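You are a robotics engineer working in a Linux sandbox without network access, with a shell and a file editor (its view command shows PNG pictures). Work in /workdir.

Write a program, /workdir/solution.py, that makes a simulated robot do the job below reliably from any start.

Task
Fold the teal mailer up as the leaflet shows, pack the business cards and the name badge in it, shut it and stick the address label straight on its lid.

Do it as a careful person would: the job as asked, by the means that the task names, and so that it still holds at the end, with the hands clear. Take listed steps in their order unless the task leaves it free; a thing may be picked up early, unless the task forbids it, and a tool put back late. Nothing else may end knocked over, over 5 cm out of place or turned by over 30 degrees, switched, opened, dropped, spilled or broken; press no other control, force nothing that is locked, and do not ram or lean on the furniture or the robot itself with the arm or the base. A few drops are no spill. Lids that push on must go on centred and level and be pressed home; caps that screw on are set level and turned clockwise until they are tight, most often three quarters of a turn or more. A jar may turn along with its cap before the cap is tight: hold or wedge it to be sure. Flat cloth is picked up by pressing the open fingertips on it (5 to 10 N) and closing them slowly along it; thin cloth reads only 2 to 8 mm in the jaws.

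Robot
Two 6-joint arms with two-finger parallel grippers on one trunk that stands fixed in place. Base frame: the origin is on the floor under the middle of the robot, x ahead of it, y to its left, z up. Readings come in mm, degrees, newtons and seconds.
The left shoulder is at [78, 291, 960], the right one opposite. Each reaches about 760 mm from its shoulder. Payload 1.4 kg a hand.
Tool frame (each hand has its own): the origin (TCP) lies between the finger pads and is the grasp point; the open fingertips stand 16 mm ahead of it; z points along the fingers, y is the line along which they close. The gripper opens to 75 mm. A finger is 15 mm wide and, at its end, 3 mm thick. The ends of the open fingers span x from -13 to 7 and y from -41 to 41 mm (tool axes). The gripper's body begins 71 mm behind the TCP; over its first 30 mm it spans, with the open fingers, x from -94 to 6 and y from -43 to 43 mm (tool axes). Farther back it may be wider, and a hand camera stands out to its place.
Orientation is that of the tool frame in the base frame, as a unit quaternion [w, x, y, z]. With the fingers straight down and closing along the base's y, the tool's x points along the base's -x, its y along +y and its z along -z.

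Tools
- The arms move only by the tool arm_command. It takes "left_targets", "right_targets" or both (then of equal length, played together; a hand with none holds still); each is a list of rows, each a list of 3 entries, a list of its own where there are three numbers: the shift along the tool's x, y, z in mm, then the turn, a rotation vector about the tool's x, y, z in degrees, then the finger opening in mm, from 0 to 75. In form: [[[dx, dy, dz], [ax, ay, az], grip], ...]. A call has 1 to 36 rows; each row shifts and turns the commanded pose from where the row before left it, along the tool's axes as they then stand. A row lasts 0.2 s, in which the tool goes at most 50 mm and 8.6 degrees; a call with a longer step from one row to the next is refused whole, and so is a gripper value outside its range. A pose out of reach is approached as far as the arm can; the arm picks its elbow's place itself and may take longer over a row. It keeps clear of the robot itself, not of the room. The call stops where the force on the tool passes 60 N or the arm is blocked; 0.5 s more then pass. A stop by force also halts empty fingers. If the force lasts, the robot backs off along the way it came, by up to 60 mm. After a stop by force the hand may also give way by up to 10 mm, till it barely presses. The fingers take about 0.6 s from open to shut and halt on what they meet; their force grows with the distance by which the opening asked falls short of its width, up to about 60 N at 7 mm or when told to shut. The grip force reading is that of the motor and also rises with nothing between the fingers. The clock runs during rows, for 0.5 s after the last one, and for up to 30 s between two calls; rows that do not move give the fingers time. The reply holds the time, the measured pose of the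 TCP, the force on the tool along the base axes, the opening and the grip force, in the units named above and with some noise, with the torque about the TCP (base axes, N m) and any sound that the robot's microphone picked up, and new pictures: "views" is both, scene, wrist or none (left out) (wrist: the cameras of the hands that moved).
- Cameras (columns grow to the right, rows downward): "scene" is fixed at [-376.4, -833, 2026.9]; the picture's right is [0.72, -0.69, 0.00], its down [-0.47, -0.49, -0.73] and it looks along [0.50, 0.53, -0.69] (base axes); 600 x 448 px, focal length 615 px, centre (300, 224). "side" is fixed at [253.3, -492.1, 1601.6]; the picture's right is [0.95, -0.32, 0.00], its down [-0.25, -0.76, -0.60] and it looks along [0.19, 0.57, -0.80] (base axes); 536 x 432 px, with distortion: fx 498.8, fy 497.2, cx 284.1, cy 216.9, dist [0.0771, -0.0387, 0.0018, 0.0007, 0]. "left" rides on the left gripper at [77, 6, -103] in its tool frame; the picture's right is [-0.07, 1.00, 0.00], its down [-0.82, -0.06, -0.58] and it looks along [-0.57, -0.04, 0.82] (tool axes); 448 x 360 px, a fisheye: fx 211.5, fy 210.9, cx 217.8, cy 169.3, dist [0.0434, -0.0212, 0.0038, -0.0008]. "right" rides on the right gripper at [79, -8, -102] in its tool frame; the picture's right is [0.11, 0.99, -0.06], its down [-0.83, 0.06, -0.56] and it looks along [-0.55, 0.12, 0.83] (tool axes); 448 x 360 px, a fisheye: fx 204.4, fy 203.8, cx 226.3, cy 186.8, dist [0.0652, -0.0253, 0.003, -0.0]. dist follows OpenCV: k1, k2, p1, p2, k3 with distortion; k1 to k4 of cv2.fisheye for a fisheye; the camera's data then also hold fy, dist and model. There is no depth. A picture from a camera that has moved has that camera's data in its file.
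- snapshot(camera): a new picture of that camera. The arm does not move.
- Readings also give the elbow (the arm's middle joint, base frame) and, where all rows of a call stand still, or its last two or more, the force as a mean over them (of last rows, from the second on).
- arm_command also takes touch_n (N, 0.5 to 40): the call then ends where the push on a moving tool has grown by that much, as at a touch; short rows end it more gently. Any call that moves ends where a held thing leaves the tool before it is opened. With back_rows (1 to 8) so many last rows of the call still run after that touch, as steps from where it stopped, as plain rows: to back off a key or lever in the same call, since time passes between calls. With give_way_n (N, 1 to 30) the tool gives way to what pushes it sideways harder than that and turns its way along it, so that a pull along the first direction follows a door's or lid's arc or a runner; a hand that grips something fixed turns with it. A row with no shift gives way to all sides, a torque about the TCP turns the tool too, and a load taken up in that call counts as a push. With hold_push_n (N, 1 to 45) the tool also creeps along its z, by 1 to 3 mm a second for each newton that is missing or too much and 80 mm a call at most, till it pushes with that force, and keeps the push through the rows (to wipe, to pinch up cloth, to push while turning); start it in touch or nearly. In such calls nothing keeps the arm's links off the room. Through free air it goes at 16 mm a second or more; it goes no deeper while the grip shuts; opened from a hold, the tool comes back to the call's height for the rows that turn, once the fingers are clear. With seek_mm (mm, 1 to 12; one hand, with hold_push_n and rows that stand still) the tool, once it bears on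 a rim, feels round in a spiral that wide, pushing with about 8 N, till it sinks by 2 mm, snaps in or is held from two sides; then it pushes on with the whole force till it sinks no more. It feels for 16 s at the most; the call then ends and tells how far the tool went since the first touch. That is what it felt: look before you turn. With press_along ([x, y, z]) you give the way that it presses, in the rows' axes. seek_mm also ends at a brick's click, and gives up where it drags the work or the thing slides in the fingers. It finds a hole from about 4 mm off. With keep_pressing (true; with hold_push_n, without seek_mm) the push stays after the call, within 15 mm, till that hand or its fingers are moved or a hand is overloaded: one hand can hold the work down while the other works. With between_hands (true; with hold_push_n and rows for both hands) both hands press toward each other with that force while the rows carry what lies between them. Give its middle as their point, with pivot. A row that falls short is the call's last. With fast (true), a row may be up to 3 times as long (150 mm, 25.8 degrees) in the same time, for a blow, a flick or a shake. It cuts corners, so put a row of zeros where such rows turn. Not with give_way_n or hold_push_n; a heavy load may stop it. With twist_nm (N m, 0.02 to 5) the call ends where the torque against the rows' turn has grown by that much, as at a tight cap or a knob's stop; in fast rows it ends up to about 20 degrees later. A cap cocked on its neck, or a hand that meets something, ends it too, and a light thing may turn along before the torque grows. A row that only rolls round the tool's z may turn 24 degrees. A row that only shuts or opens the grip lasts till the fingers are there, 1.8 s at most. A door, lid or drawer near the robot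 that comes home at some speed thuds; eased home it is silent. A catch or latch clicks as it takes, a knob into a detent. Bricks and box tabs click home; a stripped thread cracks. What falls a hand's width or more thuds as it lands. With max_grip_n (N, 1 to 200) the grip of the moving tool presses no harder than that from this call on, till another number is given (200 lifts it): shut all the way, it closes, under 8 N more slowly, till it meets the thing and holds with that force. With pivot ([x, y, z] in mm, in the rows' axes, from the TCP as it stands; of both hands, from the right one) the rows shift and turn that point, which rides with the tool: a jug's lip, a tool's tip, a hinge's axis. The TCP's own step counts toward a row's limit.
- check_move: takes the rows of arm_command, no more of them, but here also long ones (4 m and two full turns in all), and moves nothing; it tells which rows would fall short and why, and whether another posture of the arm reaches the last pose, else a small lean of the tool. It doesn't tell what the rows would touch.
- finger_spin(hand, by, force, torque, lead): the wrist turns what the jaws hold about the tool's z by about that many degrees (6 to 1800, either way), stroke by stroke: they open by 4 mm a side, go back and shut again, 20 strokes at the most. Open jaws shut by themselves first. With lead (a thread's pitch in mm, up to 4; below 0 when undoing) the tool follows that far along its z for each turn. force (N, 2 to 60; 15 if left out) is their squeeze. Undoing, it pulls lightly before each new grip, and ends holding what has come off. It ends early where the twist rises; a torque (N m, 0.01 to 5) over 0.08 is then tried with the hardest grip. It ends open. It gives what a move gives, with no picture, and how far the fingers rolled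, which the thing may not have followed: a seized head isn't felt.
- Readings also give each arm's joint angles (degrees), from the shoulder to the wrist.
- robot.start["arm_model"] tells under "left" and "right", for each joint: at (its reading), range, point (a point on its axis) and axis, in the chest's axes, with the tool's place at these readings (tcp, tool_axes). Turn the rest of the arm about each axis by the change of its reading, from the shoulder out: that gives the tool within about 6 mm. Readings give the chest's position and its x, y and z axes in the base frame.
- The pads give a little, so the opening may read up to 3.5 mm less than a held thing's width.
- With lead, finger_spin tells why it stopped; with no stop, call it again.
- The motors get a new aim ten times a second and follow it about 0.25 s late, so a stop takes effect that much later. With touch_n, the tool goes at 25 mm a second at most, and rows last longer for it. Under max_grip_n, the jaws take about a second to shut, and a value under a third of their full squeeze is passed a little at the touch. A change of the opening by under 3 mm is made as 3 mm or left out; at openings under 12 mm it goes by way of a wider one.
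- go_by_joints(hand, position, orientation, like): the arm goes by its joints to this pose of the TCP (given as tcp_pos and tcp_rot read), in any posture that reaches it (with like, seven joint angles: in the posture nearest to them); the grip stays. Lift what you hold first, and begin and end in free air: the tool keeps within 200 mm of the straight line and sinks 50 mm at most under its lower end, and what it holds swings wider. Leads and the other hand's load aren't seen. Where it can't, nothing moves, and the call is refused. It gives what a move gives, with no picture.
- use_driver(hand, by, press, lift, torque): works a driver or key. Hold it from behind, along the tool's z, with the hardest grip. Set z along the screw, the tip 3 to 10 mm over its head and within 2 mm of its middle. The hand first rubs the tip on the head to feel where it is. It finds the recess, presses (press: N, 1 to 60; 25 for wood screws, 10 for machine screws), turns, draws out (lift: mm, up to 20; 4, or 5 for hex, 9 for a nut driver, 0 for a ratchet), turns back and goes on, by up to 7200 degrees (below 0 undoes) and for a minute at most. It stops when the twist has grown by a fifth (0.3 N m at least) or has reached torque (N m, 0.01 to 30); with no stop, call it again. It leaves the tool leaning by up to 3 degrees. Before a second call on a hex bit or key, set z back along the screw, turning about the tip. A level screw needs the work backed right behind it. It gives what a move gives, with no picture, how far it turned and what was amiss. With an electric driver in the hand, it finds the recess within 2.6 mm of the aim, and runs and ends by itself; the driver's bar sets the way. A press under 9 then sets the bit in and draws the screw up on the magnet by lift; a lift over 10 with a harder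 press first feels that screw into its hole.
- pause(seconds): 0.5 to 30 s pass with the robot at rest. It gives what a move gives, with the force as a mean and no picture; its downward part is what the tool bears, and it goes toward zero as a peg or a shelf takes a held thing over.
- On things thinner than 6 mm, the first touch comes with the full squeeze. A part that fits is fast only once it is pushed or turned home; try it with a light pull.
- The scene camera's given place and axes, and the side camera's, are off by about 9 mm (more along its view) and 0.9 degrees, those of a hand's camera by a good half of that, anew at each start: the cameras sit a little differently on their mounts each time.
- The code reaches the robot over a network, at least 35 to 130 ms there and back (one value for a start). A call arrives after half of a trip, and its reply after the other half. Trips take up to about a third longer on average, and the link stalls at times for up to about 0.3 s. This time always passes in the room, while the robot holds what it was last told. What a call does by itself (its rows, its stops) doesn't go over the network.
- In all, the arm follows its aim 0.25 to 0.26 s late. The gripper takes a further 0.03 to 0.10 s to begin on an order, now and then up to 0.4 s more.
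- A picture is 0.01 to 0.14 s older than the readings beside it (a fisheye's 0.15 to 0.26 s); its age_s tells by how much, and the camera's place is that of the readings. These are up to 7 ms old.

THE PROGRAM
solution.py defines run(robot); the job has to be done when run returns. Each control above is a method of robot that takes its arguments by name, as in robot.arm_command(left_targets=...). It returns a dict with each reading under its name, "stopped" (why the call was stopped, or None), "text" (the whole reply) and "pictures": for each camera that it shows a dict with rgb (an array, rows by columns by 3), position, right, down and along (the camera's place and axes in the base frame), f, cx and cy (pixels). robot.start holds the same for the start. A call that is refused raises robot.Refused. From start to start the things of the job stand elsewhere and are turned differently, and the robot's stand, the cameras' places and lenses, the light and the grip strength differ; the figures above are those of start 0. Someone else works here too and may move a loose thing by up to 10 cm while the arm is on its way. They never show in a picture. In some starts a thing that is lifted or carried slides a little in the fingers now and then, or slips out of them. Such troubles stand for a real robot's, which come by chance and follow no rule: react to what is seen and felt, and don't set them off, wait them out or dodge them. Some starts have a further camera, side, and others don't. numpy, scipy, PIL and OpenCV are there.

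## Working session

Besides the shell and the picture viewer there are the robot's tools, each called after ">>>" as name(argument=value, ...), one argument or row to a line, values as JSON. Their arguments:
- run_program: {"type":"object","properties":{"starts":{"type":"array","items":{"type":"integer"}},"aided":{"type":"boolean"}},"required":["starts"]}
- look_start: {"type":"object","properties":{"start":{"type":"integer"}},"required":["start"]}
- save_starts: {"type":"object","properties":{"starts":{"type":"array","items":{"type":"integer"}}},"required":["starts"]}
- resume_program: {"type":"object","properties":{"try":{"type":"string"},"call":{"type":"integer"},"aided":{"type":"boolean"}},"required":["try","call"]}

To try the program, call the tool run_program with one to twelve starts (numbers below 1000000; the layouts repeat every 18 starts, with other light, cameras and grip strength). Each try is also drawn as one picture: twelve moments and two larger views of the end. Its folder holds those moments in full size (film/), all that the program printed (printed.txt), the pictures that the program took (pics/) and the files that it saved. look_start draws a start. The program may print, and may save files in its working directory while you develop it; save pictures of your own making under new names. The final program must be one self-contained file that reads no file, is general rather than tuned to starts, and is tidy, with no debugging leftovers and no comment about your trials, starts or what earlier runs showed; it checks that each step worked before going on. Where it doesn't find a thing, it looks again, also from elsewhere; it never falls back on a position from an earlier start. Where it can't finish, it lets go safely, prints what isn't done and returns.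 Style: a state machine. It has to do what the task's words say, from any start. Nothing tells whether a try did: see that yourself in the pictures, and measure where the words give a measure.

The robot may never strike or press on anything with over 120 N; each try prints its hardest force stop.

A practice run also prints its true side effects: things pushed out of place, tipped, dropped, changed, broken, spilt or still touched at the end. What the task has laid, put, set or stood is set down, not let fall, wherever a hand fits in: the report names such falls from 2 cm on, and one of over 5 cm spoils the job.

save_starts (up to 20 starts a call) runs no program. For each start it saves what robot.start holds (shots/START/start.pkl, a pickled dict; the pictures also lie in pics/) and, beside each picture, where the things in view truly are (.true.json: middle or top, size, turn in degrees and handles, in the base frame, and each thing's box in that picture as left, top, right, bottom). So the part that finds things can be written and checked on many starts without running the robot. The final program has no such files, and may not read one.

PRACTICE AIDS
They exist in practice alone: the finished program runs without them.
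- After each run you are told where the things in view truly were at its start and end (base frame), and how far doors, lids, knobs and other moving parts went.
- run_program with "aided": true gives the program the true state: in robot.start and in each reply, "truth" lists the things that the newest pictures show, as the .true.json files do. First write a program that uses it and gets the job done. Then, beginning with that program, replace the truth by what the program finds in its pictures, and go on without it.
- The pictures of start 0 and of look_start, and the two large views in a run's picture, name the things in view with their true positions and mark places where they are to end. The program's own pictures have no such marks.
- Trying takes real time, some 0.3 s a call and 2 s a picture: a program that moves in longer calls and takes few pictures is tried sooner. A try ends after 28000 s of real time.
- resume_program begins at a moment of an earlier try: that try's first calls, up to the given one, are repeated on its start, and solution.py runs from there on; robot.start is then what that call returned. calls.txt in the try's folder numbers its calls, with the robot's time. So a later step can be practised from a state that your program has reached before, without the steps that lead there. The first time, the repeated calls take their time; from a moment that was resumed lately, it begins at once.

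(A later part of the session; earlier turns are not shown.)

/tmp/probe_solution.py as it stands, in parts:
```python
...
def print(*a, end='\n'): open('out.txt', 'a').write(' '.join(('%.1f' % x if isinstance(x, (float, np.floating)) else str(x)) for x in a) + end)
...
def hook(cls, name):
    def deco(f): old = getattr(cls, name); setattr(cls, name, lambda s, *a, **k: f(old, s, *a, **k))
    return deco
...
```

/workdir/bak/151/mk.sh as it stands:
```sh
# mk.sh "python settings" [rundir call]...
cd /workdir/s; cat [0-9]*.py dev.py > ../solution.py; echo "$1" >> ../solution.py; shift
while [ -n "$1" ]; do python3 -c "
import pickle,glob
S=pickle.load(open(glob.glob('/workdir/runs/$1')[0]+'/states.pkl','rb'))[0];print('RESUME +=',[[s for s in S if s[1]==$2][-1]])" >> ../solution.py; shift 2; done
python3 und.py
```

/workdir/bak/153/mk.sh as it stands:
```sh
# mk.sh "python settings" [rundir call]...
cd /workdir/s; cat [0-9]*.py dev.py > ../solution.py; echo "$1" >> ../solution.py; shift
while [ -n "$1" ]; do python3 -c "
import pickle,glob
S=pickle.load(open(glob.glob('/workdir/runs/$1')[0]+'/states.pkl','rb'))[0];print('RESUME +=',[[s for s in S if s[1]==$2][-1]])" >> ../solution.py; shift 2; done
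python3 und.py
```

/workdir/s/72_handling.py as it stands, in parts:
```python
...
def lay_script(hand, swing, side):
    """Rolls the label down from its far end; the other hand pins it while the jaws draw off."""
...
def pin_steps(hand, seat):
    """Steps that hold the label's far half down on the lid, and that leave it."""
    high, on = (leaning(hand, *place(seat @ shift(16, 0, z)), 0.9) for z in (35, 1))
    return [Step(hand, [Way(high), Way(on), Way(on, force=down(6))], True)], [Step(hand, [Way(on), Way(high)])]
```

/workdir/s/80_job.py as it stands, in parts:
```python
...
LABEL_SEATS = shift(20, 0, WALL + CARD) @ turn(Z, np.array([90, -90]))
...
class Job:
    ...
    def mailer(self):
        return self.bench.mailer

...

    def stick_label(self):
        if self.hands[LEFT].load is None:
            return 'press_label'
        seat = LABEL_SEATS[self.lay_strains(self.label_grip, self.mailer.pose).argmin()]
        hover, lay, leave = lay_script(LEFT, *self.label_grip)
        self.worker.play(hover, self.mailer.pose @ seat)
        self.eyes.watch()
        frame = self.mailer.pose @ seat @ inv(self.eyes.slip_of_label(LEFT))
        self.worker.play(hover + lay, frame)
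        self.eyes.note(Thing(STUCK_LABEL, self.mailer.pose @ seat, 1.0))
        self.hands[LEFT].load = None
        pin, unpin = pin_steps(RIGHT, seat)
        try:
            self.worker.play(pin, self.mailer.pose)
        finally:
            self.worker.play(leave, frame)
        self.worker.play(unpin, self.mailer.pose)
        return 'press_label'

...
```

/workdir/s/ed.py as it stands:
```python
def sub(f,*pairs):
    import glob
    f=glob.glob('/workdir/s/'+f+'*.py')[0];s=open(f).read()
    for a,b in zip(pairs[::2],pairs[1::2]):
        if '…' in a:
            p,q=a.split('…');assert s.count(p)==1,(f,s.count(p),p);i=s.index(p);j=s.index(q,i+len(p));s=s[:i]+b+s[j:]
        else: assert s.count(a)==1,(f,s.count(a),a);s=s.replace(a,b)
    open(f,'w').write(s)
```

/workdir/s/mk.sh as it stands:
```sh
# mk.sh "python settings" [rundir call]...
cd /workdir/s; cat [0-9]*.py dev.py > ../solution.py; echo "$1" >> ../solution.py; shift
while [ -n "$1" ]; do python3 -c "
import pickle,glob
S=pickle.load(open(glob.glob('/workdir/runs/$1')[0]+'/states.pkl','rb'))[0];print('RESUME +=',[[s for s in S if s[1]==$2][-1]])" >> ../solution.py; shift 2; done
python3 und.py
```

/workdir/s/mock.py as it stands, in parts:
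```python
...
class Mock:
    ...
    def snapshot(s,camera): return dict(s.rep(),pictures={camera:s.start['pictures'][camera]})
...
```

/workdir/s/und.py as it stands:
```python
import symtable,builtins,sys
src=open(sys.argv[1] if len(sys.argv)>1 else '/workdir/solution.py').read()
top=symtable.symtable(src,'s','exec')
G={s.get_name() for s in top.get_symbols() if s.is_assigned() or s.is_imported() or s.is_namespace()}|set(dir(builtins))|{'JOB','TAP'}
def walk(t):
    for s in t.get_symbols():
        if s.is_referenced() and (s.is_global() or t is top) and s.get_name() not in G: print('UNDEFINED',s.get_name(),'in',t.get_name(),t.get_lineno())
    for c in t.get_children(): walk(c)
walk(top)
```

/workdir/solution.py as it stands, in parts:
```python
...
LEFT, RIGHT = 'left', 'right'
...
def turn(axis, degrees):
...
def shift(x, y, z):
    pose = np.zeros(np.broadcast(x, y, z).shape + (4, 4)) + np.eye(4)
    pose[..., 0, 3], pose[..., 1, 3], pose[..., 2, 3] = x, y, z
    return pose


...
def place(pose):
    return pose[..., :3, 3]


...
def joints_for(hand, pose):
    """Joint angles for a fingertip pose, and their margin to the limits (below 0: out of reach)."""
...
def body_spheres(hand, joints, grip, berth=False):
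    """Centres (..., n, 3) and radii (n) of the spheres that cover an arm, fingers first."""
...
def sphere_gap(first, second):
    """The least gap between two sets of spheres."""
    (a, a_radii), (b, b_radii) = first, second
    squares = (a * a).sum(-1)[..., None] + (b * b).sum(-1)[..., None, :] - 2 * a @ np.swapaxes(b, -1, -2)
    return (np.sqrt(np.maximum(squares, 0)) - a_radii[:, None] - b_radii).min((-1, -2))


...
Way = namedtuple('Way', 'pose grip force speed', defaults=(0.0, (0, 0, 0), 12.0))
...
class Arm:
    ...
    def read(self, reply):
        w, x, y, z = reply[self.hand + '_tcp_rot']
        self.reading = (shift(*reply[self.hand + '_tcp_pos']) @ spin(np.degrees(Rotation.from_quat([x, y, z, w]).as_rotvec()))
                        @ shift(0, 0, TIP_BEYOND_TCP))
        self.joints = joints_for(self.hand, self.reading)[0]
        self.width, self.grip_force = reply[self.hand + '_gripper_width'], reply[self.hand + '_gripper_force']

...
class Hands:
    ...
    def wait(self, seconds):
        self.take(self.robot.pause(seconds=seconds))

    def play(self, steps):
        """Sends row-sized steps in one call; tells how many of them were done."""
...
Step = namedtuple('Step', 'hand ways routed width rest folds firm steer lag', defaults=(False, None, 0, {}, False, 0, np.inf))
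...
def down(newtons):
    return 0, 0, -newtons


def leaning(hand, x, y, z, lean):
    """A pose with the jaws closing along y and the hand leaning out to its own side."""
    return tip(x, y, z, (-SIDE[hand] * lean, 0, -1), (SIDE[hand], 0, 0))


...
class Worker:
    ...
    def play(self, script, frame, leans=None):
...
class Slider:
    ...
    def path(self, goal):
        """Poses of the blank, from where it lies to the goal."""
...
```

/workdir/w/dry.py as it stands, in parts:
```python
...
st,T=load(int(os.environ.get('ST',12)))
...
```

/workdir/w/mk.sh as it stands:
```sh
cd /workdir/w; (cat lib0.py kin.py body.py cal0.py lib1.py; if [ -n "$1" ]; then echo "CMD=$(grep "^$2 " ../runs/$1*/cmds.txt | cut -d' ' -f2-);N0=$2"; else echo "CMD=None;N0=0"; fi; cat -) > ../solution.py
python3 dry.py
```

```bash
cd /workdir/s && sed -n 60,120p dev.py | cut -c1-260
```

```text
    return j
def save(): pickle.dump(TAP.log, open('log.pkl', 'wb')); pickle.dump((TAP.states, TAP.tracks), open('states.pkl', 'wb'))
def hook(cls, name):
    def deco(f): old = getattr(cls, name); setattr(cls, name, lambda s, *a, **k: f(old, s, *a, **k))
    return deco
@hook(Job, 'advance')
def _(old, s):
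    TAP.states.append((TAP.t, TAP.n, s.state, dump_job(s))); print('#%d t%.0f' % (TAP.n, TAP.t), s.state)
    save()
    if s.state == STOP or len(TAP.states) > LIMIT: raise SystemExit
    old(s)
@hook(Hands, 'look')
def _(old, s, hand): v = old(s, hand); v.n = TAP.n; return v
@hook(Eyes, 'survey')
def _(old, s):
    old(s); s.G = s.bench.mailer.pose @ inv(true_mailer(TAP.T, TAP.fresh(0)).pose) if TAP.T else None
    LOG('M', brief(s.bench.mailer), 'edge', place(s.bench.corner), yaw_of(s.bench.corner))
@hook(Eyes, 'track')
def _(old, s, views, unsure):
    g = s.bench.mailer; t = None
    if TAP.T and s.G is not None: t = true_mailer(TAP.T, TAP.fresh(min(v.n for v in views)), g); t = t.moved(s.G @ t.pose); LOG('T', brief(t, SHOWN))
    TAP.tracks.append(([v.n for v in views], list(unsure), (g.pose, g.angles), t and (t.pose, t.angles), JOB.state))
    if USE_TRUTH: return 0, t.moved(shift(0, 0, s.bench.height + 1.1 - t.pose[2, 3]) @ t.pose)
    e, m = old(s, views, unsure)
    if t is None: LOG('M', brief(m, SHOWN), *['?%.2f' % e] * int(e > 0.04))
    else:
        d = np.r_[place(m.pose - t.pose)[:2], wrap(yaw_of(m.pose) - yaw_of(t.pose))]; bad = ['%s=%d' % (SHORT(n), m[n]) for n in PANEL if abs(m[n] - t[n]) > (5 if n in unsure or n in ('front', 'back', 'lid') else 16) and 'top' not in n and 'inner' not in n]
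        if bad or norm(d[:2]) > 3.5 or abs(d[2]) > 1.2 or e > 0.04: LOG('M', d, '?%.2f' % e, *bad)
    return e, m
@hook(Worker, 'play')
def _(old, s, script, frame, leans=None):
    on = VERBOSE and (VERBOSE == 1 or JOB.state in VERBOSE)
    if on and CHUNK and (not CHUNK_IF or eval(CHUNK_IF)): script = [st._replace(ways=st.ways[k:k + CHUNK], routed=st.routed and k == 0, **({} if k + CHUNK >= len(st.ways) else dict(width=None, rest=0, folds={}))) for st in script for k in range(0, len(st.ways)
    acc = []
    for st in script:
        try: old(s, [st._replace(rest=0)], frame, leans); acc += s.stations; s.stations = acc
        finally:
            a = s.hands[st.hand]; o = ''
            if on:
                n = TAP.n + 1
                for c in CAMS: TAP.snapshot(camera={'own': st.hand, 'other': OTHER[st.hand]}.get(c, c))
                if TAP.T:
                    f = TAP.T['teal mailer']
                    o = 'M%d,%d/%d/%d ' % (*carry(inv(s.bench.mailer.pose) @ JOB.eyes.G, [f['centre']])[0, :2].round(), round(wrap(f['yaw'] + yaw_of(JOB.eyes.G) - yaw_of(s.bench.mailer.pose))), f['tilt']) + ' '.join('%s=%.0f' % (SHORT(k), TAP.T[TN[k]]['now']) 
                print('     .%d' % TAP.n, st.hand[0], 'e%d,%d,%d' % tuple((place(a.pose - a.aim.pose) @ frame[:3, :3]).round()), 'w%.1f' % a.width, 'F%.1f,%.1f,%.1f' % tuple(a.aim.force @ frame[:3, :3]) * bool(st.steer), o)
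        if st.rest: s.hands.wait(st.rest)
SHOWN = {}; CHUNK = 0; CHUNK_IF = ''; CAMS = ('scene',)
RESUME = []; PATCH = ''; STOP = None; LIMIT = 999; USE_TRUTH = False; VERBOSE = 0
def run(robot):
    global TAP, JOB
    TAP = Tap(robot); t0 = time.time()
    try:
        if RESUME:
            TAP.t, TAP.n, _, b = min(RESUME, key=lambda r: abs(r[0] - robot.start['time_s'])); JOB = load_job(b); JOB.visits.clear(); exec(PATCH, globals())
        else: JOB = Job(TAP)
        JOB.run()
    except SystemExit: pass
    except Exception: print('\n'.join(l for l in traceback.format_exc(-3).split('\n') if '^^' not in l and '~~' not in l))
    print('#%d t%.0f real %.0f cpu %.0f MB %d' % (TAP.n, TAP.t, time.time() - t0, time.process_time(), __import__('resource').getrusage(0).ru_maxrss / 1024))
    save()
```

```bash
cd /workdir/s && cat > /tmp/exp.py <<'E'

def TRUE(tag):
    TAP.snapshot(camera='scene')
    try: TAP.snapshot(camera='left')
    except Exception: pass
    print('   T', tag, *['%s %s y%.1f t%.1f a%d|' % (k[-9:], np.round(t['centre'], 1), t.get('yaw', 0), t.get('tilt', 0), TAP.n - TAP.age[k]) for k, t in TAP.T.items() if k in ('teal mailer', 'teal mailer lid') or k == 'address label'])
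@hook(Worker, 'play')
def _(old, s, script, frame, leans=None):
    if JOB.state != 'stick_label': return old(s, script, frame, leans)
    for st in script:
        cuts = SPLIT(st)
        for a, b in zip(cuts, cuts[1:]):
            old(s, [st._replace(ways=st.ways[a:b], routed=st.routed and a == 0)], frame, leans)
            TRUE('%s %d-%d/%d' % (st.hand, a, b, len(st.ways)))
SPLIT = lambda st: [0, 4, 5, 6] if len(st.ways) == 6 else [0, len(st.ways)]
STOP = 'press_label'
E
sh mk.sh "VERBOSE=0" 168_start720013 666 && cat /tmp/exp.py >> ../solution.py; grep -o '"name": "[^"]*label[^"]*"' -r /workdir/shots/0/pics/*.true.json | sort -u | head
```

```text
/workdir/shots/0/pics/000_left.true.json:"name": "address label"
/workdir/shots/0/pics/000_left.true.json:"name": "label feeder"
/workdir/shots/0/pics/000_right.true.json:"name": "address label"
/workdir/shots/0/pics/000_right.true.json:"name": "label feeder"
/workdir/shots/0/pics/000_scene.true.json:"name": "address label"
/workdir/shots/0/pics/000_scene.true.json:"name": "label feeder"
/workdir/shots/0/pics/000_side.true.json:"name": "address label"
/workdir/shots/0/pics/000_side.true.json:"name": "label feeder"
```

>>> resume_program(
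  try="168_start720013",
  call=666,
  aided=true,
)

```text
start 720013: the program ran to its end; ended at 1571 s after 34 calls; force stops 0; side effects: none; picture: runs/169_start720013/film.png
truly, at the start (base frame, mm): teal mailer middle [425.0, 39.0, 751.0], turned 134.0 degrees; business cards middle [621.0, -413.0, 759.0], turned 14.0 degrees; teal mailer inside top [422.0, 36.0, 752.0], turned 134.0 degrees; name badge middle [422.0, -337.0, 758.0], turned -51.0 degrees; address label middle [456.0, 261.0, 825.0], turned -99.0 degrees; teal mailer right back ear middle [281.0, 71.0, 751.0], turned to 0.0 degrees (shut 90.0, open 0.0); teal mailer right lid wing middle [224.0, 6.0, 751.0], turned to 0.0 degrees (shut 90.0, open 0.0); teal mailer right outer wall middle [335.0, 133.0, 751.0], turned to 0.0 degrees (shut 90.0, open 0.0); teal mailer right wall top middle [314.0, 156.0, 751.0], turned to 0.0 degrees (shut 90.0, open 0.0); teal mailer tuck flap middle [246.0, -131.0, 751.0], turned to -0.0 degrees (shut 90.0, open 0.0); teal mailer right inner wall middle [292.0, 178.0, 751.0], turned to 0.0 degrees (shut 90.0, open 0.0); teal mailer lid middle [304.0, -76.0, 751.0], turned to -0.0 degrees (shut 90.0, open 0.0); teal mailer left lid wing middle [382.0, -160.0, 751.0], turned to 0.0 degrees (shut 90.0, open 0.0); teal mailer back wall middle [364.0, -19.0, 751.0], turned to -0.0 degrees (shut 90.0, open 0.0); teal mailer right front ear middle [400.0, 185.0, 751.0], turned to -0.0 degrees (shut 90.0, open 0.0); teal mailer left back ear middle [450.0, -106.0, 751.0], turned to 0.0 degrees (shut 90.0, open 0.0)
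truly, at the end (base frame, mm): teal mailer middle [467.0, -72.0, 751.0], turned -95.0 degrees; business cards middle [468.0, -108.0, 761.0], turned -4.0 degrees; teal mailer inside top [471.0, -73.0, 752.0], turned -95.0 degrees; name badge middle [478.0, -35.0, 760.0], turned -4.0 degrees; address label middle [464.0, -92.0, 809.0], turned -90.0 degrees; teal mailer lid middle [467.0, -72.0, 807.0], turned to 91.3 degrees (shut 90.0, open 0.0); teal mailer right wall top middle [459.0, -171.0, 809.0], turned to 94.6 degrees (shut 90.0, open 0.0); teal mailer back wall middle [522.0, -77.0, 780.0], turned to 90.9 degrees (shut 90.0, open 0.0); teal mailer right lid wing middle [460.0, -160.0, 786.0], turned to 102.7 degrees (shut 90.0, open 0.0); teal mailer right inner wall middle [460.0, -168.0, 780.0], turned to 85.1 degrees (shut 90.0, open 0.0); teal mailer front wall middle [412.0, -68.0, 780.0], turned to 89.4 degrees (shut 90.0, open 0.0); teal mailer tuck flap middle [414.0, -68.0, 779.0], turned to 88.2 degrees (shut 90.0, open 0.0); teal mailer right back ear middle [490.0, -173.0, 778.0], turned to 89.5 degrees (shut 90.0, open 0.0); teal mailer right outer wall middle [459.0, -173.0, 780.0], turned to 89.6 degrees (shut 90.0, open 0.0); teal mailer right front ear middle [428.0, -168.0, 779.0], turned to 89.5 degrees (shut 90.0, open 0.0); teal mailer left wall top middle [475.0, 26.0, 809.0], turned to 87.3 degrees (shut 90.0, open 0.0)
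truly, parts that move: teal mailer right back ear turns from 90 (shut) to 0 (open) degrees: 0 at the start, -30.2 to 161.4 on the way, 89.5 at the end; teal mailer right lid wing turns from 90 (shut) to 0 (open) degrees: 0 at the start, -3.7 to 172 on the way, 102.7 at the end; teal mailer right outer wall turns from 90 (shut) to 0 (open) degrees: 0 at the start, 0 to 90.5 on the way, 89.6 at the end; teal mailer right wall top turns from 90 (shut) to 0 (open) degrees: 0 at the start, -0.3 to 103.1 on the way, 94.6 at the end; teal mailer tuck flap turns from 90 (shut) to 0 (open) degrees: -0 at the start, -0 to 114 on the way, 88.2 at the end; teal mailer right inner wall turns from 90 (shut) to 0 (open) degrees: 0 at the start, -0.2 to 105.6 on the way, 85.1 at the end; teal mailer lid turns from 90 (shut) to 0 (open) degrees: -0 at the start, -14 to 91.4 on the way, 91.3 at the end; teal mailer left lid wing turns from 90 (shut) to 0 (open) degrees: 0 at the start, 0 to 172 on the way, 102.8 at the end
```

```bash
cat /workdir/runs/169_start720013/out.txt
```

```text
#666 t1532 stick_label
   ~#667 address label [472 -89 862] -88 24
   T left 0-1/1 al mailer [466. -72. 751.] y-90.0 t0.0 a0| ess label [472. -89. 862.] y-88.0 t24.0 a0| ailer lid [466. -72. 807.] y0.0 t0.0 a0|
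    M 465,-70,753/-90 fr=90 ba=90 LID=104 fl=86 lfe=90 lbe=90 lw=100 lo=90 lt=88 li=92 rfe=90 rbe=90 rw=100 ro=90 rt=88 ri=92
    held 1 0.92 [-1.8  3.9  2.6] [ 1.7 -2.2  1.7]
   T left 0-1/1 al mailer [466. -72. 751.] y-90.0 t0.0 a0| ess label [474. -92. 863.] y-89.0 t23.0 a0| ailer lid [466. -72. 807.] y0.0 t0.0 a0|
   T left 0-4/4 al mailer [466. -72. 751.] y-91.0 t0.0 a0| ess label [466. -92. 814.] y-89.0 t5.0 a0| ailer lid [466. -72. 807.] y0.0 t0.0 a0|
   T right 0-3/3 al mailer [468. -73. 751.] y-94.0 t0.0 a0| ess label [466. -92. 814.] y-90.0 t4.0 a0| ailer lid [468. -73. 807.] y0.0 t0.0 a0|
   T left 0-4/6 al mailer [467. -72. 751.] y-95.0 t0.0 a0| ess label [465. -92. 812.] y-90.0 t2.0 a0| ailer lid [467. -72. 807.] y0.0 t0.0 a0|
   T left 4-5/6 al mailer [467. -72. 751.] y-95.0 t0.0 a0| ess label [464. -92. 809.] y-90.0 t2.0 a0| ailer lid [467. -72. 807.] y0.0 t0.0 a0|
   T left 5-6/6 al mailer [467. -72. 751.] y-95.0 t0.0 a0| ess label [464. -92. 809.] y-90.0 t2.0 a0| ailer lid [467. -72. 807.] y0.0 t0.0 a0|
   T right 0-2/2 al mailer [467. -72. 751.] y-95.0 t0.0 a0| ess label [464. -92. 809.] y-90.0 t2.0 a0| ailer lid [467. -72. 807.] y0.0 t0.0 a0|
#700 t1571 press_label
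#700 t1571 real 75 cpu 2 MB 135
```

```bash
cd /workdir/s && sh mk.sh "VERBOSE=0" 168_start720013 666 && cat /tmp/exp.py >> ../solution.py && cat >> ../solution.py <<'E'
def SPLIT(st):
    if st.hand == RIGHT and st.routed:
        for _ in range(2): JOB.hands.wait(4); TRUE('waited')
        return [0, 1, 2, 3]
    return [0, 2, 3, 4] if len(st.ways) == 4 else [0, len(st.ways)]
E
```

```text
(no output)
```

>>> resume_program(
  try="168_start720013",
  call=666,
  aided=true,
)

```text
start 720013: the program ran to its end; ended at 1584 s after 47 calls; force stops 0; side effects: none; picture: runs/170_start720013/film.png
truly, at the start (base frame, mm): teal mailer middle [425.0, 39.0, 751.0], turned 134.0 degrees; business cards middle [621.0, -413.0, 759.0], turned 14.0 degrees; teal mailer inside top [422.0, 36.0, 752.0], turned 134.0 degrees; name badge middle [422.0, -337.0, 758.0], turned -51.0 degrees; address label middle [456.0, 261.0, 825.0], turned -99.0 degrees; teal mailer right back ear middle [281.0, 71.0, 751.0], turned to 0.0 degrees (shut 90.0, open 0.0); teal mailer right lid wing middle [224.0, 6.0, 751.0], turned to 0.0 degrees (shut 90.0, open 0.0); teal mailer right outer wall middle [335.0, 133.0, 751.0], turned to 0.0 degrees (shut 90.0, open 0.0); teal mailer right wall top middle [314.0, 156.0, 751.0], turned to 0.0 degrees (shut 90.0, open 0.0); teal mailer tuck flap middle [246.0, -131.0, 751.0], turned to -0.0 degrees (shut 90.0, open 0.0); teal mailer right inner wall middle [292.0, 178.0, 751.0], turned to 0.0 degrees (shut 90.0, open 0.0); teal mailer lid middle [304.0, -76.0, 751.0], turned to -0.0 degrees (shut 90.0, open 0.0); teal mailer left lid wing middle [382.0, -160.0, 751.0], turned to 0.0 degrees (shut 90.0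, open 0.0); teal mailer back wall middle [364.0, -19.0, 751.0], turned to -0.0 degrees (shut 90.0, open 0.0); teal mailer right front ear middle [400.0, 185.0, 751.0], turned to -0.0 degrees (shut 90.0, open 0.0); teal mailer left back ear middle [450.0, -106.0, 751.0], turned to 0.0 degrees (shut 90.0, open 0.0)
truly, at the end (base frame, mm): address label middle [465.0, -91.0, 809.0], turned -90.0 degrees; teal mailer lid middle [468.0, -73.0, 807.0], turned to 91.3 degrees (shut 90.0, open 0.0); teal mailer right wall top middle [456.0, -171.0, 809.0], turned to 94.6 degrees (shut 90.0, open 0.0); teal mailer back wall middle [522.0, -80.0, 780.0], turned to 90.9 degrees (shut 90.0, open 0.0); teal mailer right lid wing middle [457.0, -160.0, 786.0], turned to 102.7 degrees (shut 90.0, open 0.0); teal mailer front wall middle [413.0, -66.0, 780.0], turned to 89.6 degrees (shut 90.0, open 0.0); teal mailer right inner wall middle [456.0, -169.0, 780.0], turned to 85.1 degrees (shut 90.0, open 0.0); teal mailer tuck flap middle [415.0, -67.0, 779.0], turned to 88.2 degrees (shut 90.0, open 0.0); teal mailer right outer wall middle [455.0, -174.0, 780.0], turned to 89.6 degrees (shut 90.0, open 0.0); teal mailer left wall top middle [480.0, 25.0, 809.0], turned to 87.3 degrees (shut 90.0, open 0.0); teal mailer left inner wall middle [480.0, 22.0, 781.0], turned to 92.6 degrees (shut 90.0, open 0.0); teal mailer left outer wall middle [480.0, 27.0, 780.0], turned to 89.6 degrees (shut 90.0, open 0.0); leaflet middle [821.0, 34.0, 883.0], turned -84.0 degrees; label feeder middle [500.0, 254.0, 788.0], turned -98.0 degrees; name slat middle [420.0, -529.0, 766.0], turned -88.0 degrees; name slat middle [456.0, -544.0, 766.0], turned -88.0 degrees
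truly, parts that move: teal mailer right back ear turns from 90 (shut) to 0 (open) degrees: 0 at the start, 0 to 0 on the way, 0 at the end; teal mailer right lid wing turns from 90 (shut) to 0 (open) degrees: 0 at the start, 0 to 102.7 on the way, 102.7 at the end; teal mailer right outer wall turns from 90 (shut) to 0 (open) degrees: 0 at the start, 0 to 89.6 on the way, 89.6 at the end; teal mailer right wall top turns from 90 (shut) to 0 (open) degrees: 0 at the start, 0 to 94.6 on the way, 94.6 at the end; teal mailer tuck flap turns from 90 (shut) to 0 (open) degrees: -0 at the start, -0 to 88.8 on the way, 88.2 at the end; teal mailer right inner wall turns from 90 (shut) to 0 (open) degrees: 0 at the start, 0 to 85.2 on the way, 85.1 at the end; teal mailer lid turns from 90 (shut) to 0 (open) degrees: -0 at the start, -0 to 91.4 on the way, 91.3 at the end; teal mailer left lid wing turns from 90 (shut) to 0 (open) degrees: 0 at the start, 0 to 102.8 on the way, 102.8 at the end
```

```bash
cut -c1-130 /workdir/runs/170_start720013/out.txt
```

```text
#666 t1532 stick_label
   ~#667 address label [471 -88 862] -88 24
   T left 0-1/1 ess label [472. -89. 863.] y-88.0 t24.0 a0| ailer lid [466. -72. 807.] y0.0 t0.0 a0|
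    M 465,-70,753/-90 fr=90 ba=90 LID=104 fl=86 lfe=90 lbe=90 lw=100 lo=90 lt=88 li=92 rfe=90 rbe=90 rw=100 ro=90 rt=88 ri=92
    held 1 0.91 [-2.1  3.4  1.8] [ 2.8 -1.6  2. ]
   T left 0-1/1 ess label [473. -92. 861.] y-90.0 t24.0 a0| ailer lid [466. -72. 807.] y0.0 t0.0 a0|
   T left 0-2/4 ess label [471. -95. 831.] y-89.0 t29.0 a0| ailer lid [466. -72. 807.] y0.0 t0.0 a0|
   T left 2-3/4 ess label [470. -93. 823.] y-89.0 t17.0 a0| ailer lid [466. -72. 807.] y0.0 t0.0 a0|
   T left 3-4/4 ess label [466. -91. 814.] y-90.0 t5.0 a0| ailer lid [467. -72. 807.] y0.0 t0.0 a0|
   T waited ess label [466. -91. 815.] y-90.0 t5.0 a0| ailer lid [467. -72. 807.] y0.0 t0.0 a0|
   T waited ess label [466. -91. 815.] y-90.0 t5.0 a0| ailer lid [468. -73. 807.] y0.0 t0.0 a0|
   T right 0-1/3 ess label [466. -91. 815.] y-90.0 t4.0 a0| ailer lid [469. -73. 808.] y0.0 t0.0 a0|
   T right 1-2/3 ess label [466. -91. 814.] y-90.0 t4.0 a0| ailer lid [469. -73. 807.] y0.0 t0.0 a0|
   T right 2-3/3 ess label [466. -91. 814.] y-90.0 t4.0 a0| ailer lid [469. -73. 807.] y0.0 t0.0 a0|
   T left 0-6/6 ess label [465. -92. 809.] y-91.0 t2.0 a0| ailer lid [468. -73. 807.] y0.0 t0.0 a0|
   T right 0-2/2 ess label [465. -91. 809.] y-90.0 t2.0 a0| ailer lid [468. -73. 807.] y0.0 t0.0 a0|
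#713 t1584 press_label
#713 t1584 real 116 cpu 2 MB 135
```

```bash
cd /workdir/s && grep -h "^stick_label:" /workdir/runs/1[2-6]*/out.txt /workdir/runs/1[2-6]*/printed.txt | sort | uniq -c; grep -n "def spheres" -A12 60_motion.py; sed -n 186,356p 60_motion.py
```

```text
      1 stick_label: a pose is out of reach
      1 stick_label: a pose was out of reach
     17 stick_label: there is no place to look from
66:    def spheres(self, joints, grip, berth=False):
67-        """The spheres that cover the arm and what it holds."""
68-        centres, radii = body_spheres(self.hand, joints, grip, berth)
69-        if self.load is None:
70-            return centres, radii
71-        return np.concatenate([centres, carry(tip_pose(self.hand, joints), self.load.corners())], -2), np.r_[radii, [10] * 8]
72-
73-    def commands(self, ways):
74-        """Poses to command for these row-sized steps, led ahead for friction and for the force."""
75-        joints = self.joints_to_reach(np.array([way.pose for way in ways]))
76-        led = pushing_joints(self.hand, joints, [way.force for way in ways])
77-        for row, wanted in zip(led, joints):
78-            change = wanted - self.wanted
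        if shortfalls:
            for hand in steps:
                self[hand].restart(sent[hand][row_named(shortfalls[0], len(origins))])
                self[hand].adrift = True
            raise Setback('a pose was out of reach')
        return done

    def together(self, plans):
        """Moves the hands through their waypoints, of which each has equally many."""
        steps = in_rows({hand: self[hand].aim for hand in plans}, plans)
        while any(steps.values()):
            done = self.play({hand: ways[:CALL_ROWS] for hand, ways in steps.items()})
            steps = {hand: ways[done:] for hand, ways in steps.items()}

    def follow(self, hand, ways):
        self.together({hand: ways})

    def settle(self, hand, tolerance=1.5):
        """Leads the command on, in free air, till the hand has really arrived."""
        arm = self[hand]
        for _ in range(2):
            if apart(arm.pose, arm.aim.pose)[0] < tolerance:
                return
            arm.lead = np.clip(arm.lead + 0.8 * (arm.wanted - arm.joints), -1.5, 1.5)
            self.follow(hand, [arm.aim])

    def press_on(self, hand):
        """Leads a pushing hand on by what it lags behind its aim."""
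        arm = self[hand]
        goal, push = arm.aim.pose, unit(arm.aim.force)
        for _ in range(3):
            lag = min(place(goal - arm.pose) @ push, 12)
            if lag < 1.2:
                return
            self.follow(hand, [arm.aim._replace(pose=shift(*lag * push) @ arm.aim.pose, speed=5)])

    def steer(self, hand, ways, most):
        """Goes from waypoint to waypoint against a light load, adding what force it takes to pass through them."""
        arm = self[hand]
        extra = np.subtract(arm.aim.force, ways[0].force, dtype=float)
        for way in ways:
            for _ in range(3):
                self.follow(hand, [way._replace(force=way.force + extra)])
                lag = place(way.pose - arm.pose)
                extra += arm.force_to_move(lag * max(0, 1 - 1.5 / norm(lag)))
                extra /= max(1, norm(extra) / most)
                if norm(lag) < 4.5:
                    break
            if norm(lag) > 16:
                raise Setback(f'something holds the {hand} hand back')

    def grasp(self, hand, width, force):
        """Takes a carton without denting it.

        The jaws move by 3 mm at least. So they halt just outside the carton and take one such step,
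        from a little nearer each time, till they press hard enough to lift it.
        """
        arm, pose, outside = self[hand], self[hand].aim.pose, width + 2.6
        for _ in range(12):
            self.follow(hand, [Way(pose, outside)] * 3)
            if arm.grip_force > TOUCHING_GRIP:          # the fingertips drag on the bench
                pose = shift(0, 0, 1) @ pose
            else:
                arm.squeeze, opening, outside = TOUCHING_GRIP, arm.width - 1.35, outside - 0.5
                self.follow(hand, [Way(pose, opening)] * 3)
                LOG('g', arm.width, arm.grip_force)
                if arm.grip_force > 0.45 * force:
                    arm.squeeze, opening = force, arm.width + 0.7       # too small a change to move the jaws
                    self.follow(hand, [Way(shift(0, 0, 10) @ pose, opening)])
                    LOG('grasp', arm.width - opening, arm.width, arm.grip_force)
                    if arm.grip_force > 0.4 * force:
                        return
                    self.follow(hand, [Way(pose, opening)])
            self.follow(hand, [Way(pose, width + 14)] * 2)
            arm.squeeze = FULL_GRIP
        raise Setback(f'the {hand} hand finds nothing to hold')

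    def let_go(self, hand, slack):
        """Halves a hand's push and squeeze without moving it, opens the jaws, and ends the push."""
        arm = self[hand]
        here, opening = arm.pose, min(arm.width + slack, WIDE_OPEN)
        eased = Way(blend(arm.aim.pose, here, [0.55])[0], max(arm.width - 3.2, arm.aim.grip), 0.5 * np.array(arm.aim.force))
        self.follow(hand, [eased] * 2 + [eased._replace(grip=opening)] * 3 + [Way(here, opening)])

    def clearance(self, hand, joints, grip):
        """The least gap between an arm at these angles and anything else."""
        other = self[OTHER[hand]]
        centres, radii = other.spheres(joints_for(other.hand, np.array([other.pose, other.command]))[0], other.width, True)
        obstacle = np.vstack([centres[0], centres[1, BERTH]]), np.r_[radii, radii[BERTH]]
        return np.concatenate([np.minimum(self.bench.clearance(*self[hand].spheres(part, grip)),
                                          sphere_gap(self[hand].spheres(part, grip, True), obstacle))
                               for part in np.array_split(joints, len(joints) // 200 + 1)])

    def route(self, hand, goal, grip, margin):
        """A clear way through joint space to a pose, as a list of joint angles, or None."""
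        ends = np.array([self[hand].aim.pose, goal])
        count = 260
        vias = blend(*ends, np.clip(self.random.uniform(-0.3, 1.3, count), 0, 1))
        vias[:, :3, 3] += (self.random.normal([-20, -30 * SIDE[hand], 70], 70, (count, 3))
                           * self.random.uniform(0.2, 1.6, (count, 1)))
        backed = [pose for d in (25, 60, 110) for end in ends for pose in (shift(0, 0, d) @ end, end @ shift(0, 0, -d))]
        nodes, reach = joints_for(hand, np.concatenate([ends, backed, vias]))
        gaps = self.clearance(hand, nodes, grip)

        def is_clear(joints):
            away = norm(place(tip_pose(hand, joints))[:, None] - place(ends), axis=-1)
            return self.clearance(hand, joints, grip) > np.minimum((gaps[:2] - 3 + 0.2 * away).min(1), margin)

        nodes = nodes[(is_clear(nodes) & (reach > 7)) | (np.arange(len(nodes)) < 2)]
        tips = place(tip_pose(hand, nodes))
        lengths = norm(tips[:, None] - tips, axis=-1) + 2 * np.abs(nodes[:, None] - nodes).max(-1)
        costs, checked = lengths + 60, set()
        for _ in range(500):
            total, before = csgraph.dijkstra(costs, indices=0, return_predecessors=True)
            if np.isinf(total[1]):
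                break
            chain = [1]
            while chain[0]:
                chain.insert(0, before[chain[0]])
            for a, b in zip(chain, chain[1:]):
                if (a, b) not in checked and not is_clear(np.linspace(nodes[a], nodes[b], int(lengths[a, b] / 14) + 3)).all():
                    costs[a, b] = costs[b, a] = np.inf
                    costs[:, [node for node in (a, b) if node > 1]] += 12
                    break
                checked.add((a, b))
            else:
                return nodes[chain]
        return None

    def go(self, hand, pose, grip=None, speed=36.0):
        """Takes a hand through free air to a pose."""
        grip = self[hand].aim.grip if grip is None else grip
        if joints_for(hand, pose)[1] < -3:
            raise Setback('a pose is out of reach')
        for margin in (22, 12, 6):
            route = self.route(hand, pose, grip, margin)
            if route is not None:
                break
        else:
            raise Setback('there is no clear way')
        poses = tip_pose(hand, np.vstack([np.linspace(a, b, 120) for a, b in zip(route, route[1:])]))
        steps = inv(poses[:-1]) @ poses[1:]
        effort = np.r_[0, np.cumsum(np.maximum(norm(place(steps), axis=1) / speed, norm(rotvec_of(steps), axis=1) / 7.2))]
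        paces = np.r_[0.35, 0.7, np.ones(int(effort[-1])), 0.6, 0.3, 0.1]
        marks = np.searchsorted(effort, np.cumsum(paces)[:-1] / paces.sum() * effort[-1])
        self.follow(hand, [Way(step, grip, speed=ROW_SHIFT) for step in list(poses[marks]) + [pose]])

    def park(self, hand):
        self.go(hand, lookout(hand, 300, -380 * SIDE[hand], 1020))

    def realign(self, hand):
        """Gives a hand in free air a known command again, in the usual posture, and parks it."""
        arm = self[hand]
        arm.restart()
        x, y, z, w = Rotation.from_matrix(arm.command[:3, :3]).as_quat()
        try:
            self.take(self.robot.go_by_joints(hand=hand, position=place(arm.command @ shift(0, 0, -TIP_BEYOND_TCP)).tolist(),
                                              orientation=[w, x, y, z], like=np.insert(arm.joints, 2, 0).tolist()))
        except self.robot.Refused as refusal:
            print(f'the {hand} hand goes on from where it reads: {refusal}')
        arm.adrift = False
        self.park(hand)

    def make_way(self, hand, poses):
        """Parks the other hand if it is in the way of these poses."""
        other = self[OTHER[hand]]
        spheres = self[hand].spheres(joints_for(hand, poses)[0], WIDE_OPEN / 2, True)
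        if sphere_gap(spheres, other.spheres(other.joints, other.width, True)).min() < 25:
            self.park(other.hand)
```

```bash
cd /workdir/s && cat > /tmp/e.py <<'E'
import sys; sys.path.insert(0,'/workdir/s')
from ed import sub
sub('72_handling.py','''    """Steps that hold the label's far half down on the lid, and that leave it."""
    high, on = (leaning(hand, *place(seat @ shift(16, 0, z)), 0.9) for z in (35, 1))
    return [Step(hand, [Way(high), Way(on), Way(on, force=down(6))], True)], [Step(hand, [Way(on), Way(high)])]
''','''    """Steps that stand by, that hold the label's far half down on the lid, and that leave it."""
    beyond, high, on = (leaning(hand, *place(seat @ shift(x, 0, z)), 0.9) for x, z in ((45, 40), (16, 35), (16, 1)))
    return ([Step(hand, [Way(beyond @ shift(0, 0, -60))], True)],
            [Step(hand, [Way(high, speed=20), Way(on), Way(on, force=down(6))])],
            [Step(hand, [Way(on), Way(high)])])
''')
sub('80_job.py','''    def stick_label(self):
        if self''','''    def stick_label(self):
        """The pinning hand stands by beforehand, as the box creeps round under a label that barely touches it."""
        if self''')
sub('80_job.py','''        hover, lay, leave = lay_script(LEFT, *self.label_grip)
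        self.worker.play(hover, self.mailer.pose @ seat)
''','''        hover, lay, leave = lay_script(LEFT, *self.label_grip)
        stand_by, pin, unpin = pin_steps(RIGHT, seat)
        self.worker.play(hover, self.mailer.pose @ seat)
''')
sub('80_job.py','''        self.worker.play(hover + lay, frame)
''','''        self.worker.play(stand_by, self.mailer.pose)
        self.worker.play(hover + lay, frame)
''')
sub('80_job.py','''        pin, unpin = pin_steps(RIGHT, seat)
        try:''','''        try:''')
E
python3 /tmp/e.py; grep -n "^Way\|^class Way\|^Step\|^class Step" -A3 *.py | head -20; cat > /tmp/q3.py <<'E'
exec(open('/workdir/s/off.py').read())
for bx in ((465,-70),(480,60),(500,-200)):
 box=shift(*bx,753)@turn(Z,-90)
 sb,pin,un=pin_steps(RIGHT,LABEL_SEATS[0])
 RP=np.array([box@p for p in (sb[0].ways[0].pose,pin[0].ways[0].pose,pin[0].ways[1].pose)])
 jr,mr=joints_for(RIGHT,RP); print(bx,mr)
 for side,swing in ((1,30),(1,15),(1,0),(-1,-15),(-1,-30),(-1,-45),(-1,-60)):
    h,l,v=lay_script(LEFT,swing,side)
    poses=np.array([box@LABEL_SEATS[0]@w.pose for w in (h[0].ways[0],l[0].ways[0],l[0].ways[-1])])
    j,m=joints_for(LEFT,poses)
    if m.min()<0: continue
    g=lambda a,b,berth: sphere_gap(body_spheres(LEFT,j[a],0,berth),body_spheres(RIGHT,jr[b],0,berth))
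    print(' ',side,swing,np.array([[g(a,b,be) for a,b in ((0,0),(1,0),(2,0),(2,1),(2,2))] for be in (False,True)]).round().tolist())
E
python3 /tmp/q3.py
sh mk.sh "VERBOSE=0" 168_start720013 666 && cat /tmp/exp.py >> ../solution.py && cat >> ../solution.py <<'E'
SPLIT = lambda st: [0, len(st.ways)]
STOP = None
E
```

```text
60_motion.py:3:Way = namedtuple('Way', 'pose grip force speed', defaults=(0.0, (0, 0, 0), 12.0))
60_motion.py:4:Way.__doc__ = """A waypoint: fingertip pose, opening, force to exert, and mm a row on the way there."""
60_motion.py-5-ROW_SHIFT, ROW_TURN, CALL_ROWS = 48.0, 8.3, 36
60_motion.py-6-LEAST_GRIP, TOUCHING_GRIP, FULL_GRIP = 0.5, 1, 200      # newtons
60_motion.py-7-
--
70_moves.py:3:Step = namedtuple('Step', 'hand ways routed width rest folds firm steer lag', defaults=(False, None, 0, {}, False, 0, np.inf))
70_moves.py:4:Step.__doc__ = """Part of a script. routed: the first waypoint is reached on a planned way. width: the
70_moves.py-5-opening that has to be read after it. rest: seconds to wait then. folds: the creases' new angles.
70_moves.py-6-firm: the hand pushes on till it has really reached the last waypoint. steer: the force that the
70_moves.py-7-hand may add to keep to every waypoint. lag: the most by which it may miss the last waypoint."""Traceback (most recent call last):
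  File "/tmp/e.py", line 3, in <module>
    sub('72_handling.py','''    """Steps that hold the label's far half down on the lid, and that leave it."""
    ~~~^^^^^^^^^^^^^^^^^^^^^^^^^^^^^^^^^^^^^^^^^^^^^^^^^^^^^^^^^^^^^^^^^^^^^^^^^^^^^^^^^^^^^^^^^^^^^^^^^^^^^^^
        high, on = (leaning(hand, *place(seat @ shift(16, 0, z)), 0.9) for z in (35, 1))
        ^^^^^^^^^^^^^^^^^^^^^^^^^^^^^^^^^^^^^^^^^^^^^^^^^^^^^^^^^^^^^^^^^^^^^^^^^^^^^^^^
    ...<5 lines>...
                [Step(hand, [Way(on), Way(high)])])
                ^^^^^^^^^^^^^^^^^^^^^^^^^^^^^^^^^^^
    ''')
    ^^^^
  File "/workdir/s/ed.py", line 3, in sub
    f=glob.glob('/workdir/s/'+f+'*.py')[0];s=open(f).read()
      ~~~~~~~~~~~~~~~~~~~~~~~~~~~~~~~~~^^^
IndexError: list index out of range
Traceback (most recent call last):
  File "/tmp/q3.py", line 4, in <module>
    sb,pin,un=pin_steps(RIGHT,LABEL_SEATS[0])
    ^^^^^^^^^
ValueError: not enough values to unpack (expected 3, got 2)
```

>>> resume_program(
  try="168_start720013",
  call=666,
  aided=true,
)

```text
start 720013: the program ran to its end; ended at 1630 s after 61 calls; force stops 0; side effects: none; picture: runs/171_start720013/film.png
truly, at the start (base frame, mm): teal mailer middle [425.0, 39.0, 751.0], turned 134.0 degrees; business cards middle [621.0, -413.0, 759.0], turned 14.0 degrees; teal mailer inside top [422.0, 36.0, 752.0], turned 134.0 degrees; name badge middle [422.0, -337.0, 758.0], turned -51.0 degrees; address label middle [456.0, 261.0, 825.0], turned -99.0 degrees; teal mailer right back ear middle [281.0, 71.0, 751.0], turned to 0.0 degrees (shut 90.0, open 0.0); teal mailer right lid wing middle [224.0, 6.0, 751.0], turned to 0.0 degrees (shut 90.0, open 0.0); teal mailer right outer wall middle [335.0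, 133.0, 751.0], turned to 0.0 degrees (shut 90.0, open 0.0); teal mailer right wall top middle [314.0, 156.0, 751.0], turned to 0.0 degrees (shut 90.0, open 0.0); teal mailer tuck flap middle [246.0, -131.0, 751.0], turned to -0.0 degrees (shut 90.0, open 0.0); teal mailer right inner wall middle [292.0, 178.0, 751.0], turned to 0.0 degrees (shut 90.0, open 0.0); teal mailer lid middle [304.0, -76.0, 751.0], turned to -0.0 degrees (shut 90.0, open 0.0); teal mailer left lid wing middle [382.0, -160.0, 751.0], turned to 0.0 degrees (shut 90.0, open 0.0); teal mailer back wall middle [364.0, -19.0, 751.0], turned to -0.0 degrees (shut 90.0, open 0.0); teal mailer right front ear middle [400.0, 185.0, 751.0], turned to -0.0 degrees (shut 90.0, open 0.0); teal mailer left back ear middle [450.0, -106.0, 751.0], turned to 0.0 degrees (shut 90.0, open 0.0)
truly, at the end (base frame, mm): address label middle [468.0, -89.0, 809.0], turned -90.0 degrees; name slat middle [386.0, -547.0, 766.0], turned -88.0 degrees; name slat middle [420.0, -529.0, 766.0], turned -88.0 degrees; label feeder middle [500.0, 254.0, 788.0], turned -98.0 degrees; name slat middle [456.0, -544.0, 766.0], turned -88.0 degrees; teal mailer right wall top middle [461.0, -169.0, 809.0], turned to 94.6 degrees (shut 90.0, open 0.0); slat holder middle [474.0, -543.0, 757.0], turned -88.0 degrees; name slat middle [491.0, -543.0, 766.0], turned -88.0 degrees; teal mailer right outer wall middle [461.0, -171.0, 780.0], turned to 89.6 degrees (shut 90.0, open 0.0); teal mailer right inner wall middle [461.0, -166.0, 780.0], turned to 85.1 degrees (shut 90.0, open 0.0); name slat middle [527.0, -541.0, 766.0], turned -88.0 degrees; name slat middle [562.0, -540.0, 766.0], turned -88.0 degrees; teal mailer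 lid middle [470.0, -70.0, 807.0], turned to 91.5 degrees (shut 90.0, open 0.0); teal mailer front wall middle [414.0, -65.0, 780.0], turned to 89.6 degrees (shut 90.0, open 0.0); teal mailer tuck flap middle [416.0, -66.0, 779.0], turned to 88.1 degrees (shut 90.0, open 0.0)
truly, parts that move: teal mailer right back ear turns from 90 (shut) to 0 (open) degrees: 0 at the start, 0 to 0 on the way, 0 at the end; teal mailer right lid wing turns from 90 (shut) to 0 (open) degrees: 0 at the start, 0 to 102.7 on the way, 102.7 at the end; teal mailer right outer wall turns from 90 (shut) to 0 (open) degrees: 0 at the start, 0 to 89.6 on the way, 89.6 at the end; teal mailer right wall top turns from 90 (shut) to 0 (open) degrees: 0 at the start, 0 to 94.6 on the way, 94.6 at the end; teal mailer tuck flap turns from 90 (shut) to 0 (open) degrees: -0 at the start, -0 to 88.3 on the way, 88.1 at the end; teal mailer right inner wall turns from 90 (shut) to 0 (open) degrees: 0 at the start, 0 to 85.2 on the way, 85.1 at the end; teal mailer lid turns from 90 (shut) to 0 (open) degrees: -0 at the start, -0 to 91.5 on the way, 91.5 at the end; teal mailer left lid wing turns from 90 (shut) to 0 (open) degrees: 0 at the start, 0 to 102.8 on the way, 102.8 at the end
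```

```bash
cut -c1-170 /workdir/runs/171_start720013/out.txt
```

```text
#666 t1532 stick_label
   ~#667 address label [472 -89 862] -88 24
   T left 0-1/1 ess label [472. -88. 860.] y-88.0 t24.0 a0| ailer lid [466. -72. 807.] y0.0 t0.0 a0|
    M 465,-70,753/-90 fr=90 ba=90 LID=104 fl=86 lfe=90 lbe=90 lw=100 lo=90 lt=88 li=92 rfe=90 rbe=90 rw=100 ro=90 rt=88 ri=92
    held 1 0.92 [-1.7  3.6  2.1] [ 2.6 -1.9  1.9]
   T left 0-1/1 ess label [474. -92. 862.] y-90.0 t23.0 a0| ailer lid [466. -72. 807.] y0.0 t0.0 a0|
   T left 0-4/4 ess label [467. -91. 814.] y-89.0 t5.0 a0| ailer lid [466. -72. 807.] y0.0 t0.0 a0|
   T right 0-3/3 ess label [467. -91. 814.] y-90.0 t4.0 a0| ailer lid [468. -72. 807.] y0.0 t0.0 a0|
   T left 0-6/6 ess label [465. -91. 809.] y-90.0 t2.0 a0| ailer lid [467. -72. 807.] y0.0 t0.0 a0|
   T right 0-2/2 ess label [465. -91. 809.] y-90.0 t2.0 a0| ailer lid [467. -72. 807.] y0.0 t0.0 a0|
#694 t1570 press_label
    strain 43.0
    leans {'r': 0}
#719 t1610 inspect
    M 468,-70,753/-95 LID=95
    askew 5.4 [17.9  0.2 61. ]
#727 t1630 real 115 cpu 4 MB 175
```

```bash
cd /workdir/s && sed -i "s/'72_handling.py'/'72'/; s/'80_job.py'/'80'/" /tmp/e.py && python3 /tmp/e.py && python3 /tmp/q3.py && sh mk.sh "VERBOSE=0" 168_start720013 666 && cat /tmp/exp.py >> ../solution.py && cat >> ../solution.py <<'E'
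SPLIT = lambda st: [0, len(st.ways)]
STOP = None
E
grep -n "def stick_label" -A24 80_job.py
```

```text
(465, -70) [25.9  45.02 47.98]
  1 15 [[54.0, 41.0, 87.0, 42.0, 25.0], [48.0, 27.0, 87.0, 42.0, 25.0]]
  1 0 [[75.0, 63.0, 105.0, 47.0, 35.0], [73.0, 54.0, 105.0, 47.0, 35.0]]
  -1 -15 [[78.0, 82.0, 112.0, 48.0, 37.0], [78.0, 82.0, 112.0, 48.0, 37.0]]
  -1 -30 [[84.0, 88.0, 116.0, 50.0, 41.0], [84.0, 88.0, 116.0, 50.0, 41.0]]
  -1 -45 [[85.0, 88.0, 117.0, 51.0, 41.0], [85.0, 88.0, 117.0, 51.0, 41.0]]
  -1 -60 [[85.0, 89.0, 116.0, 50.0, 41.0], [85.0, 89.0, 116.0, 50.0, 41.0]]
(480, 60) [17.47 44.55 49.57]
  1 30 [[35.0, 23.0, 73.0, 35.0, 18.0], [19.0, 4.0, 60.0, 30.0, 12.0]]
  1 15 [[54.0, 41.0, 87.0, 42.0, 25.0], [43.0, 30.0, 87.0, 42.0, 25.0]]
  1 0 [[75.0, 63.0, 105.0, 47.0, 35.0], [75.0, 61.0, 105.0, 47.0, 35.0]]
  -1 -15 [[78.0, 82.0, 112.0, 48.0, 37.0], [78.0, 82.0, 112.0, 48.0, 37.0]]
  -1 -30 [[84.0, 88.0, 116.0, 50.0, 41.0], [84.0, 88.0, 116.0, 50.0, 41.0]]
  -1 -45 [[85.0, 88.0, 117.0, 51.0, 41.0], [85.0, 88.0, 117.0, 51.0, 41.0]]
  -1 -60 [[85.0, 89.0, 116.0, 50.0, 41.0], [85.0, 89.0, 116.0, 50.0, 41.0]]
(500, -200) [-2.12 23.3  26.44]
  -1 -15 [[78.0, 82.0, 112.0, 48.0, 37.0], [78.0, 81.0, 112.0, 48.0, 37.0]]
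  -1 -30 [[84.0, 88.0, 116.0, 50.0, 41.0], [84.0, 88.0, 116.0, 50.0, 41.0]]
  -1 -45 [[85.0, 88.0, 117.0, 51.0, 41.0], [85.0, 88.0, 117.0, 51.0, 41.0]]
  -1 -60 [[85.0, 89.0, 116.0, 50.0, 41.0], [85.0, 89.0, 116.0, 50.0, 41.0]]
500:    def stick_label(self):
501-        """The pinning hand stands by beforehand, as the box creeps round under a label that barely touches it."""
502-        if self.hands[LEFT].load is None:
503-            return 'press_label'
504-        seat = LABEL_SEATS[self.lay_strains(self.label_grip, self.mailer.pose).argmin()]
505-        hover, lay, leave = lay_script(LEFT, *self.label_grip)
506-        stand_by, pin, unpin = pin_steps(RIGHT, seat)
507-        self.worker.play(hover, self.mailer.pose @ seat)
508-        self.eyes.watch()
509-        frame = self.mailer.pose @ seat @ inv(self.eyes.slip_of_label(LEFT))
510-        self.worker.play(stand_by, self.mailer.pose)
511-        self.worker.play(hover + lay, frame)
512-        self.eyes.note(Thing(STUCK_LABEL, self.mailer.pose @ seat, 1.0))
513-        self.hands[LEFT].load = None
514-        try:
515-            self.worker.play(pin, self.mailer.pose)
516-        finally:
517-            self.worker.play(leave, frame)
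518-        self.worker.play(unpin, self.mailer.pose)
519-        return 'press_label'
520-
521-    def press_label(self):
522-        self.hands.park(LEFT)
523-        seat = inv(self.mailer.pose) @ self.eyes.find(STUCK_LABEL, RIGHT).pose
524-        spots = carry(seat, [(-5, 0, 0), (-28, -16, 0), (-28, 16, 0), (28, 16, 0), (28, -16, 0)])
```

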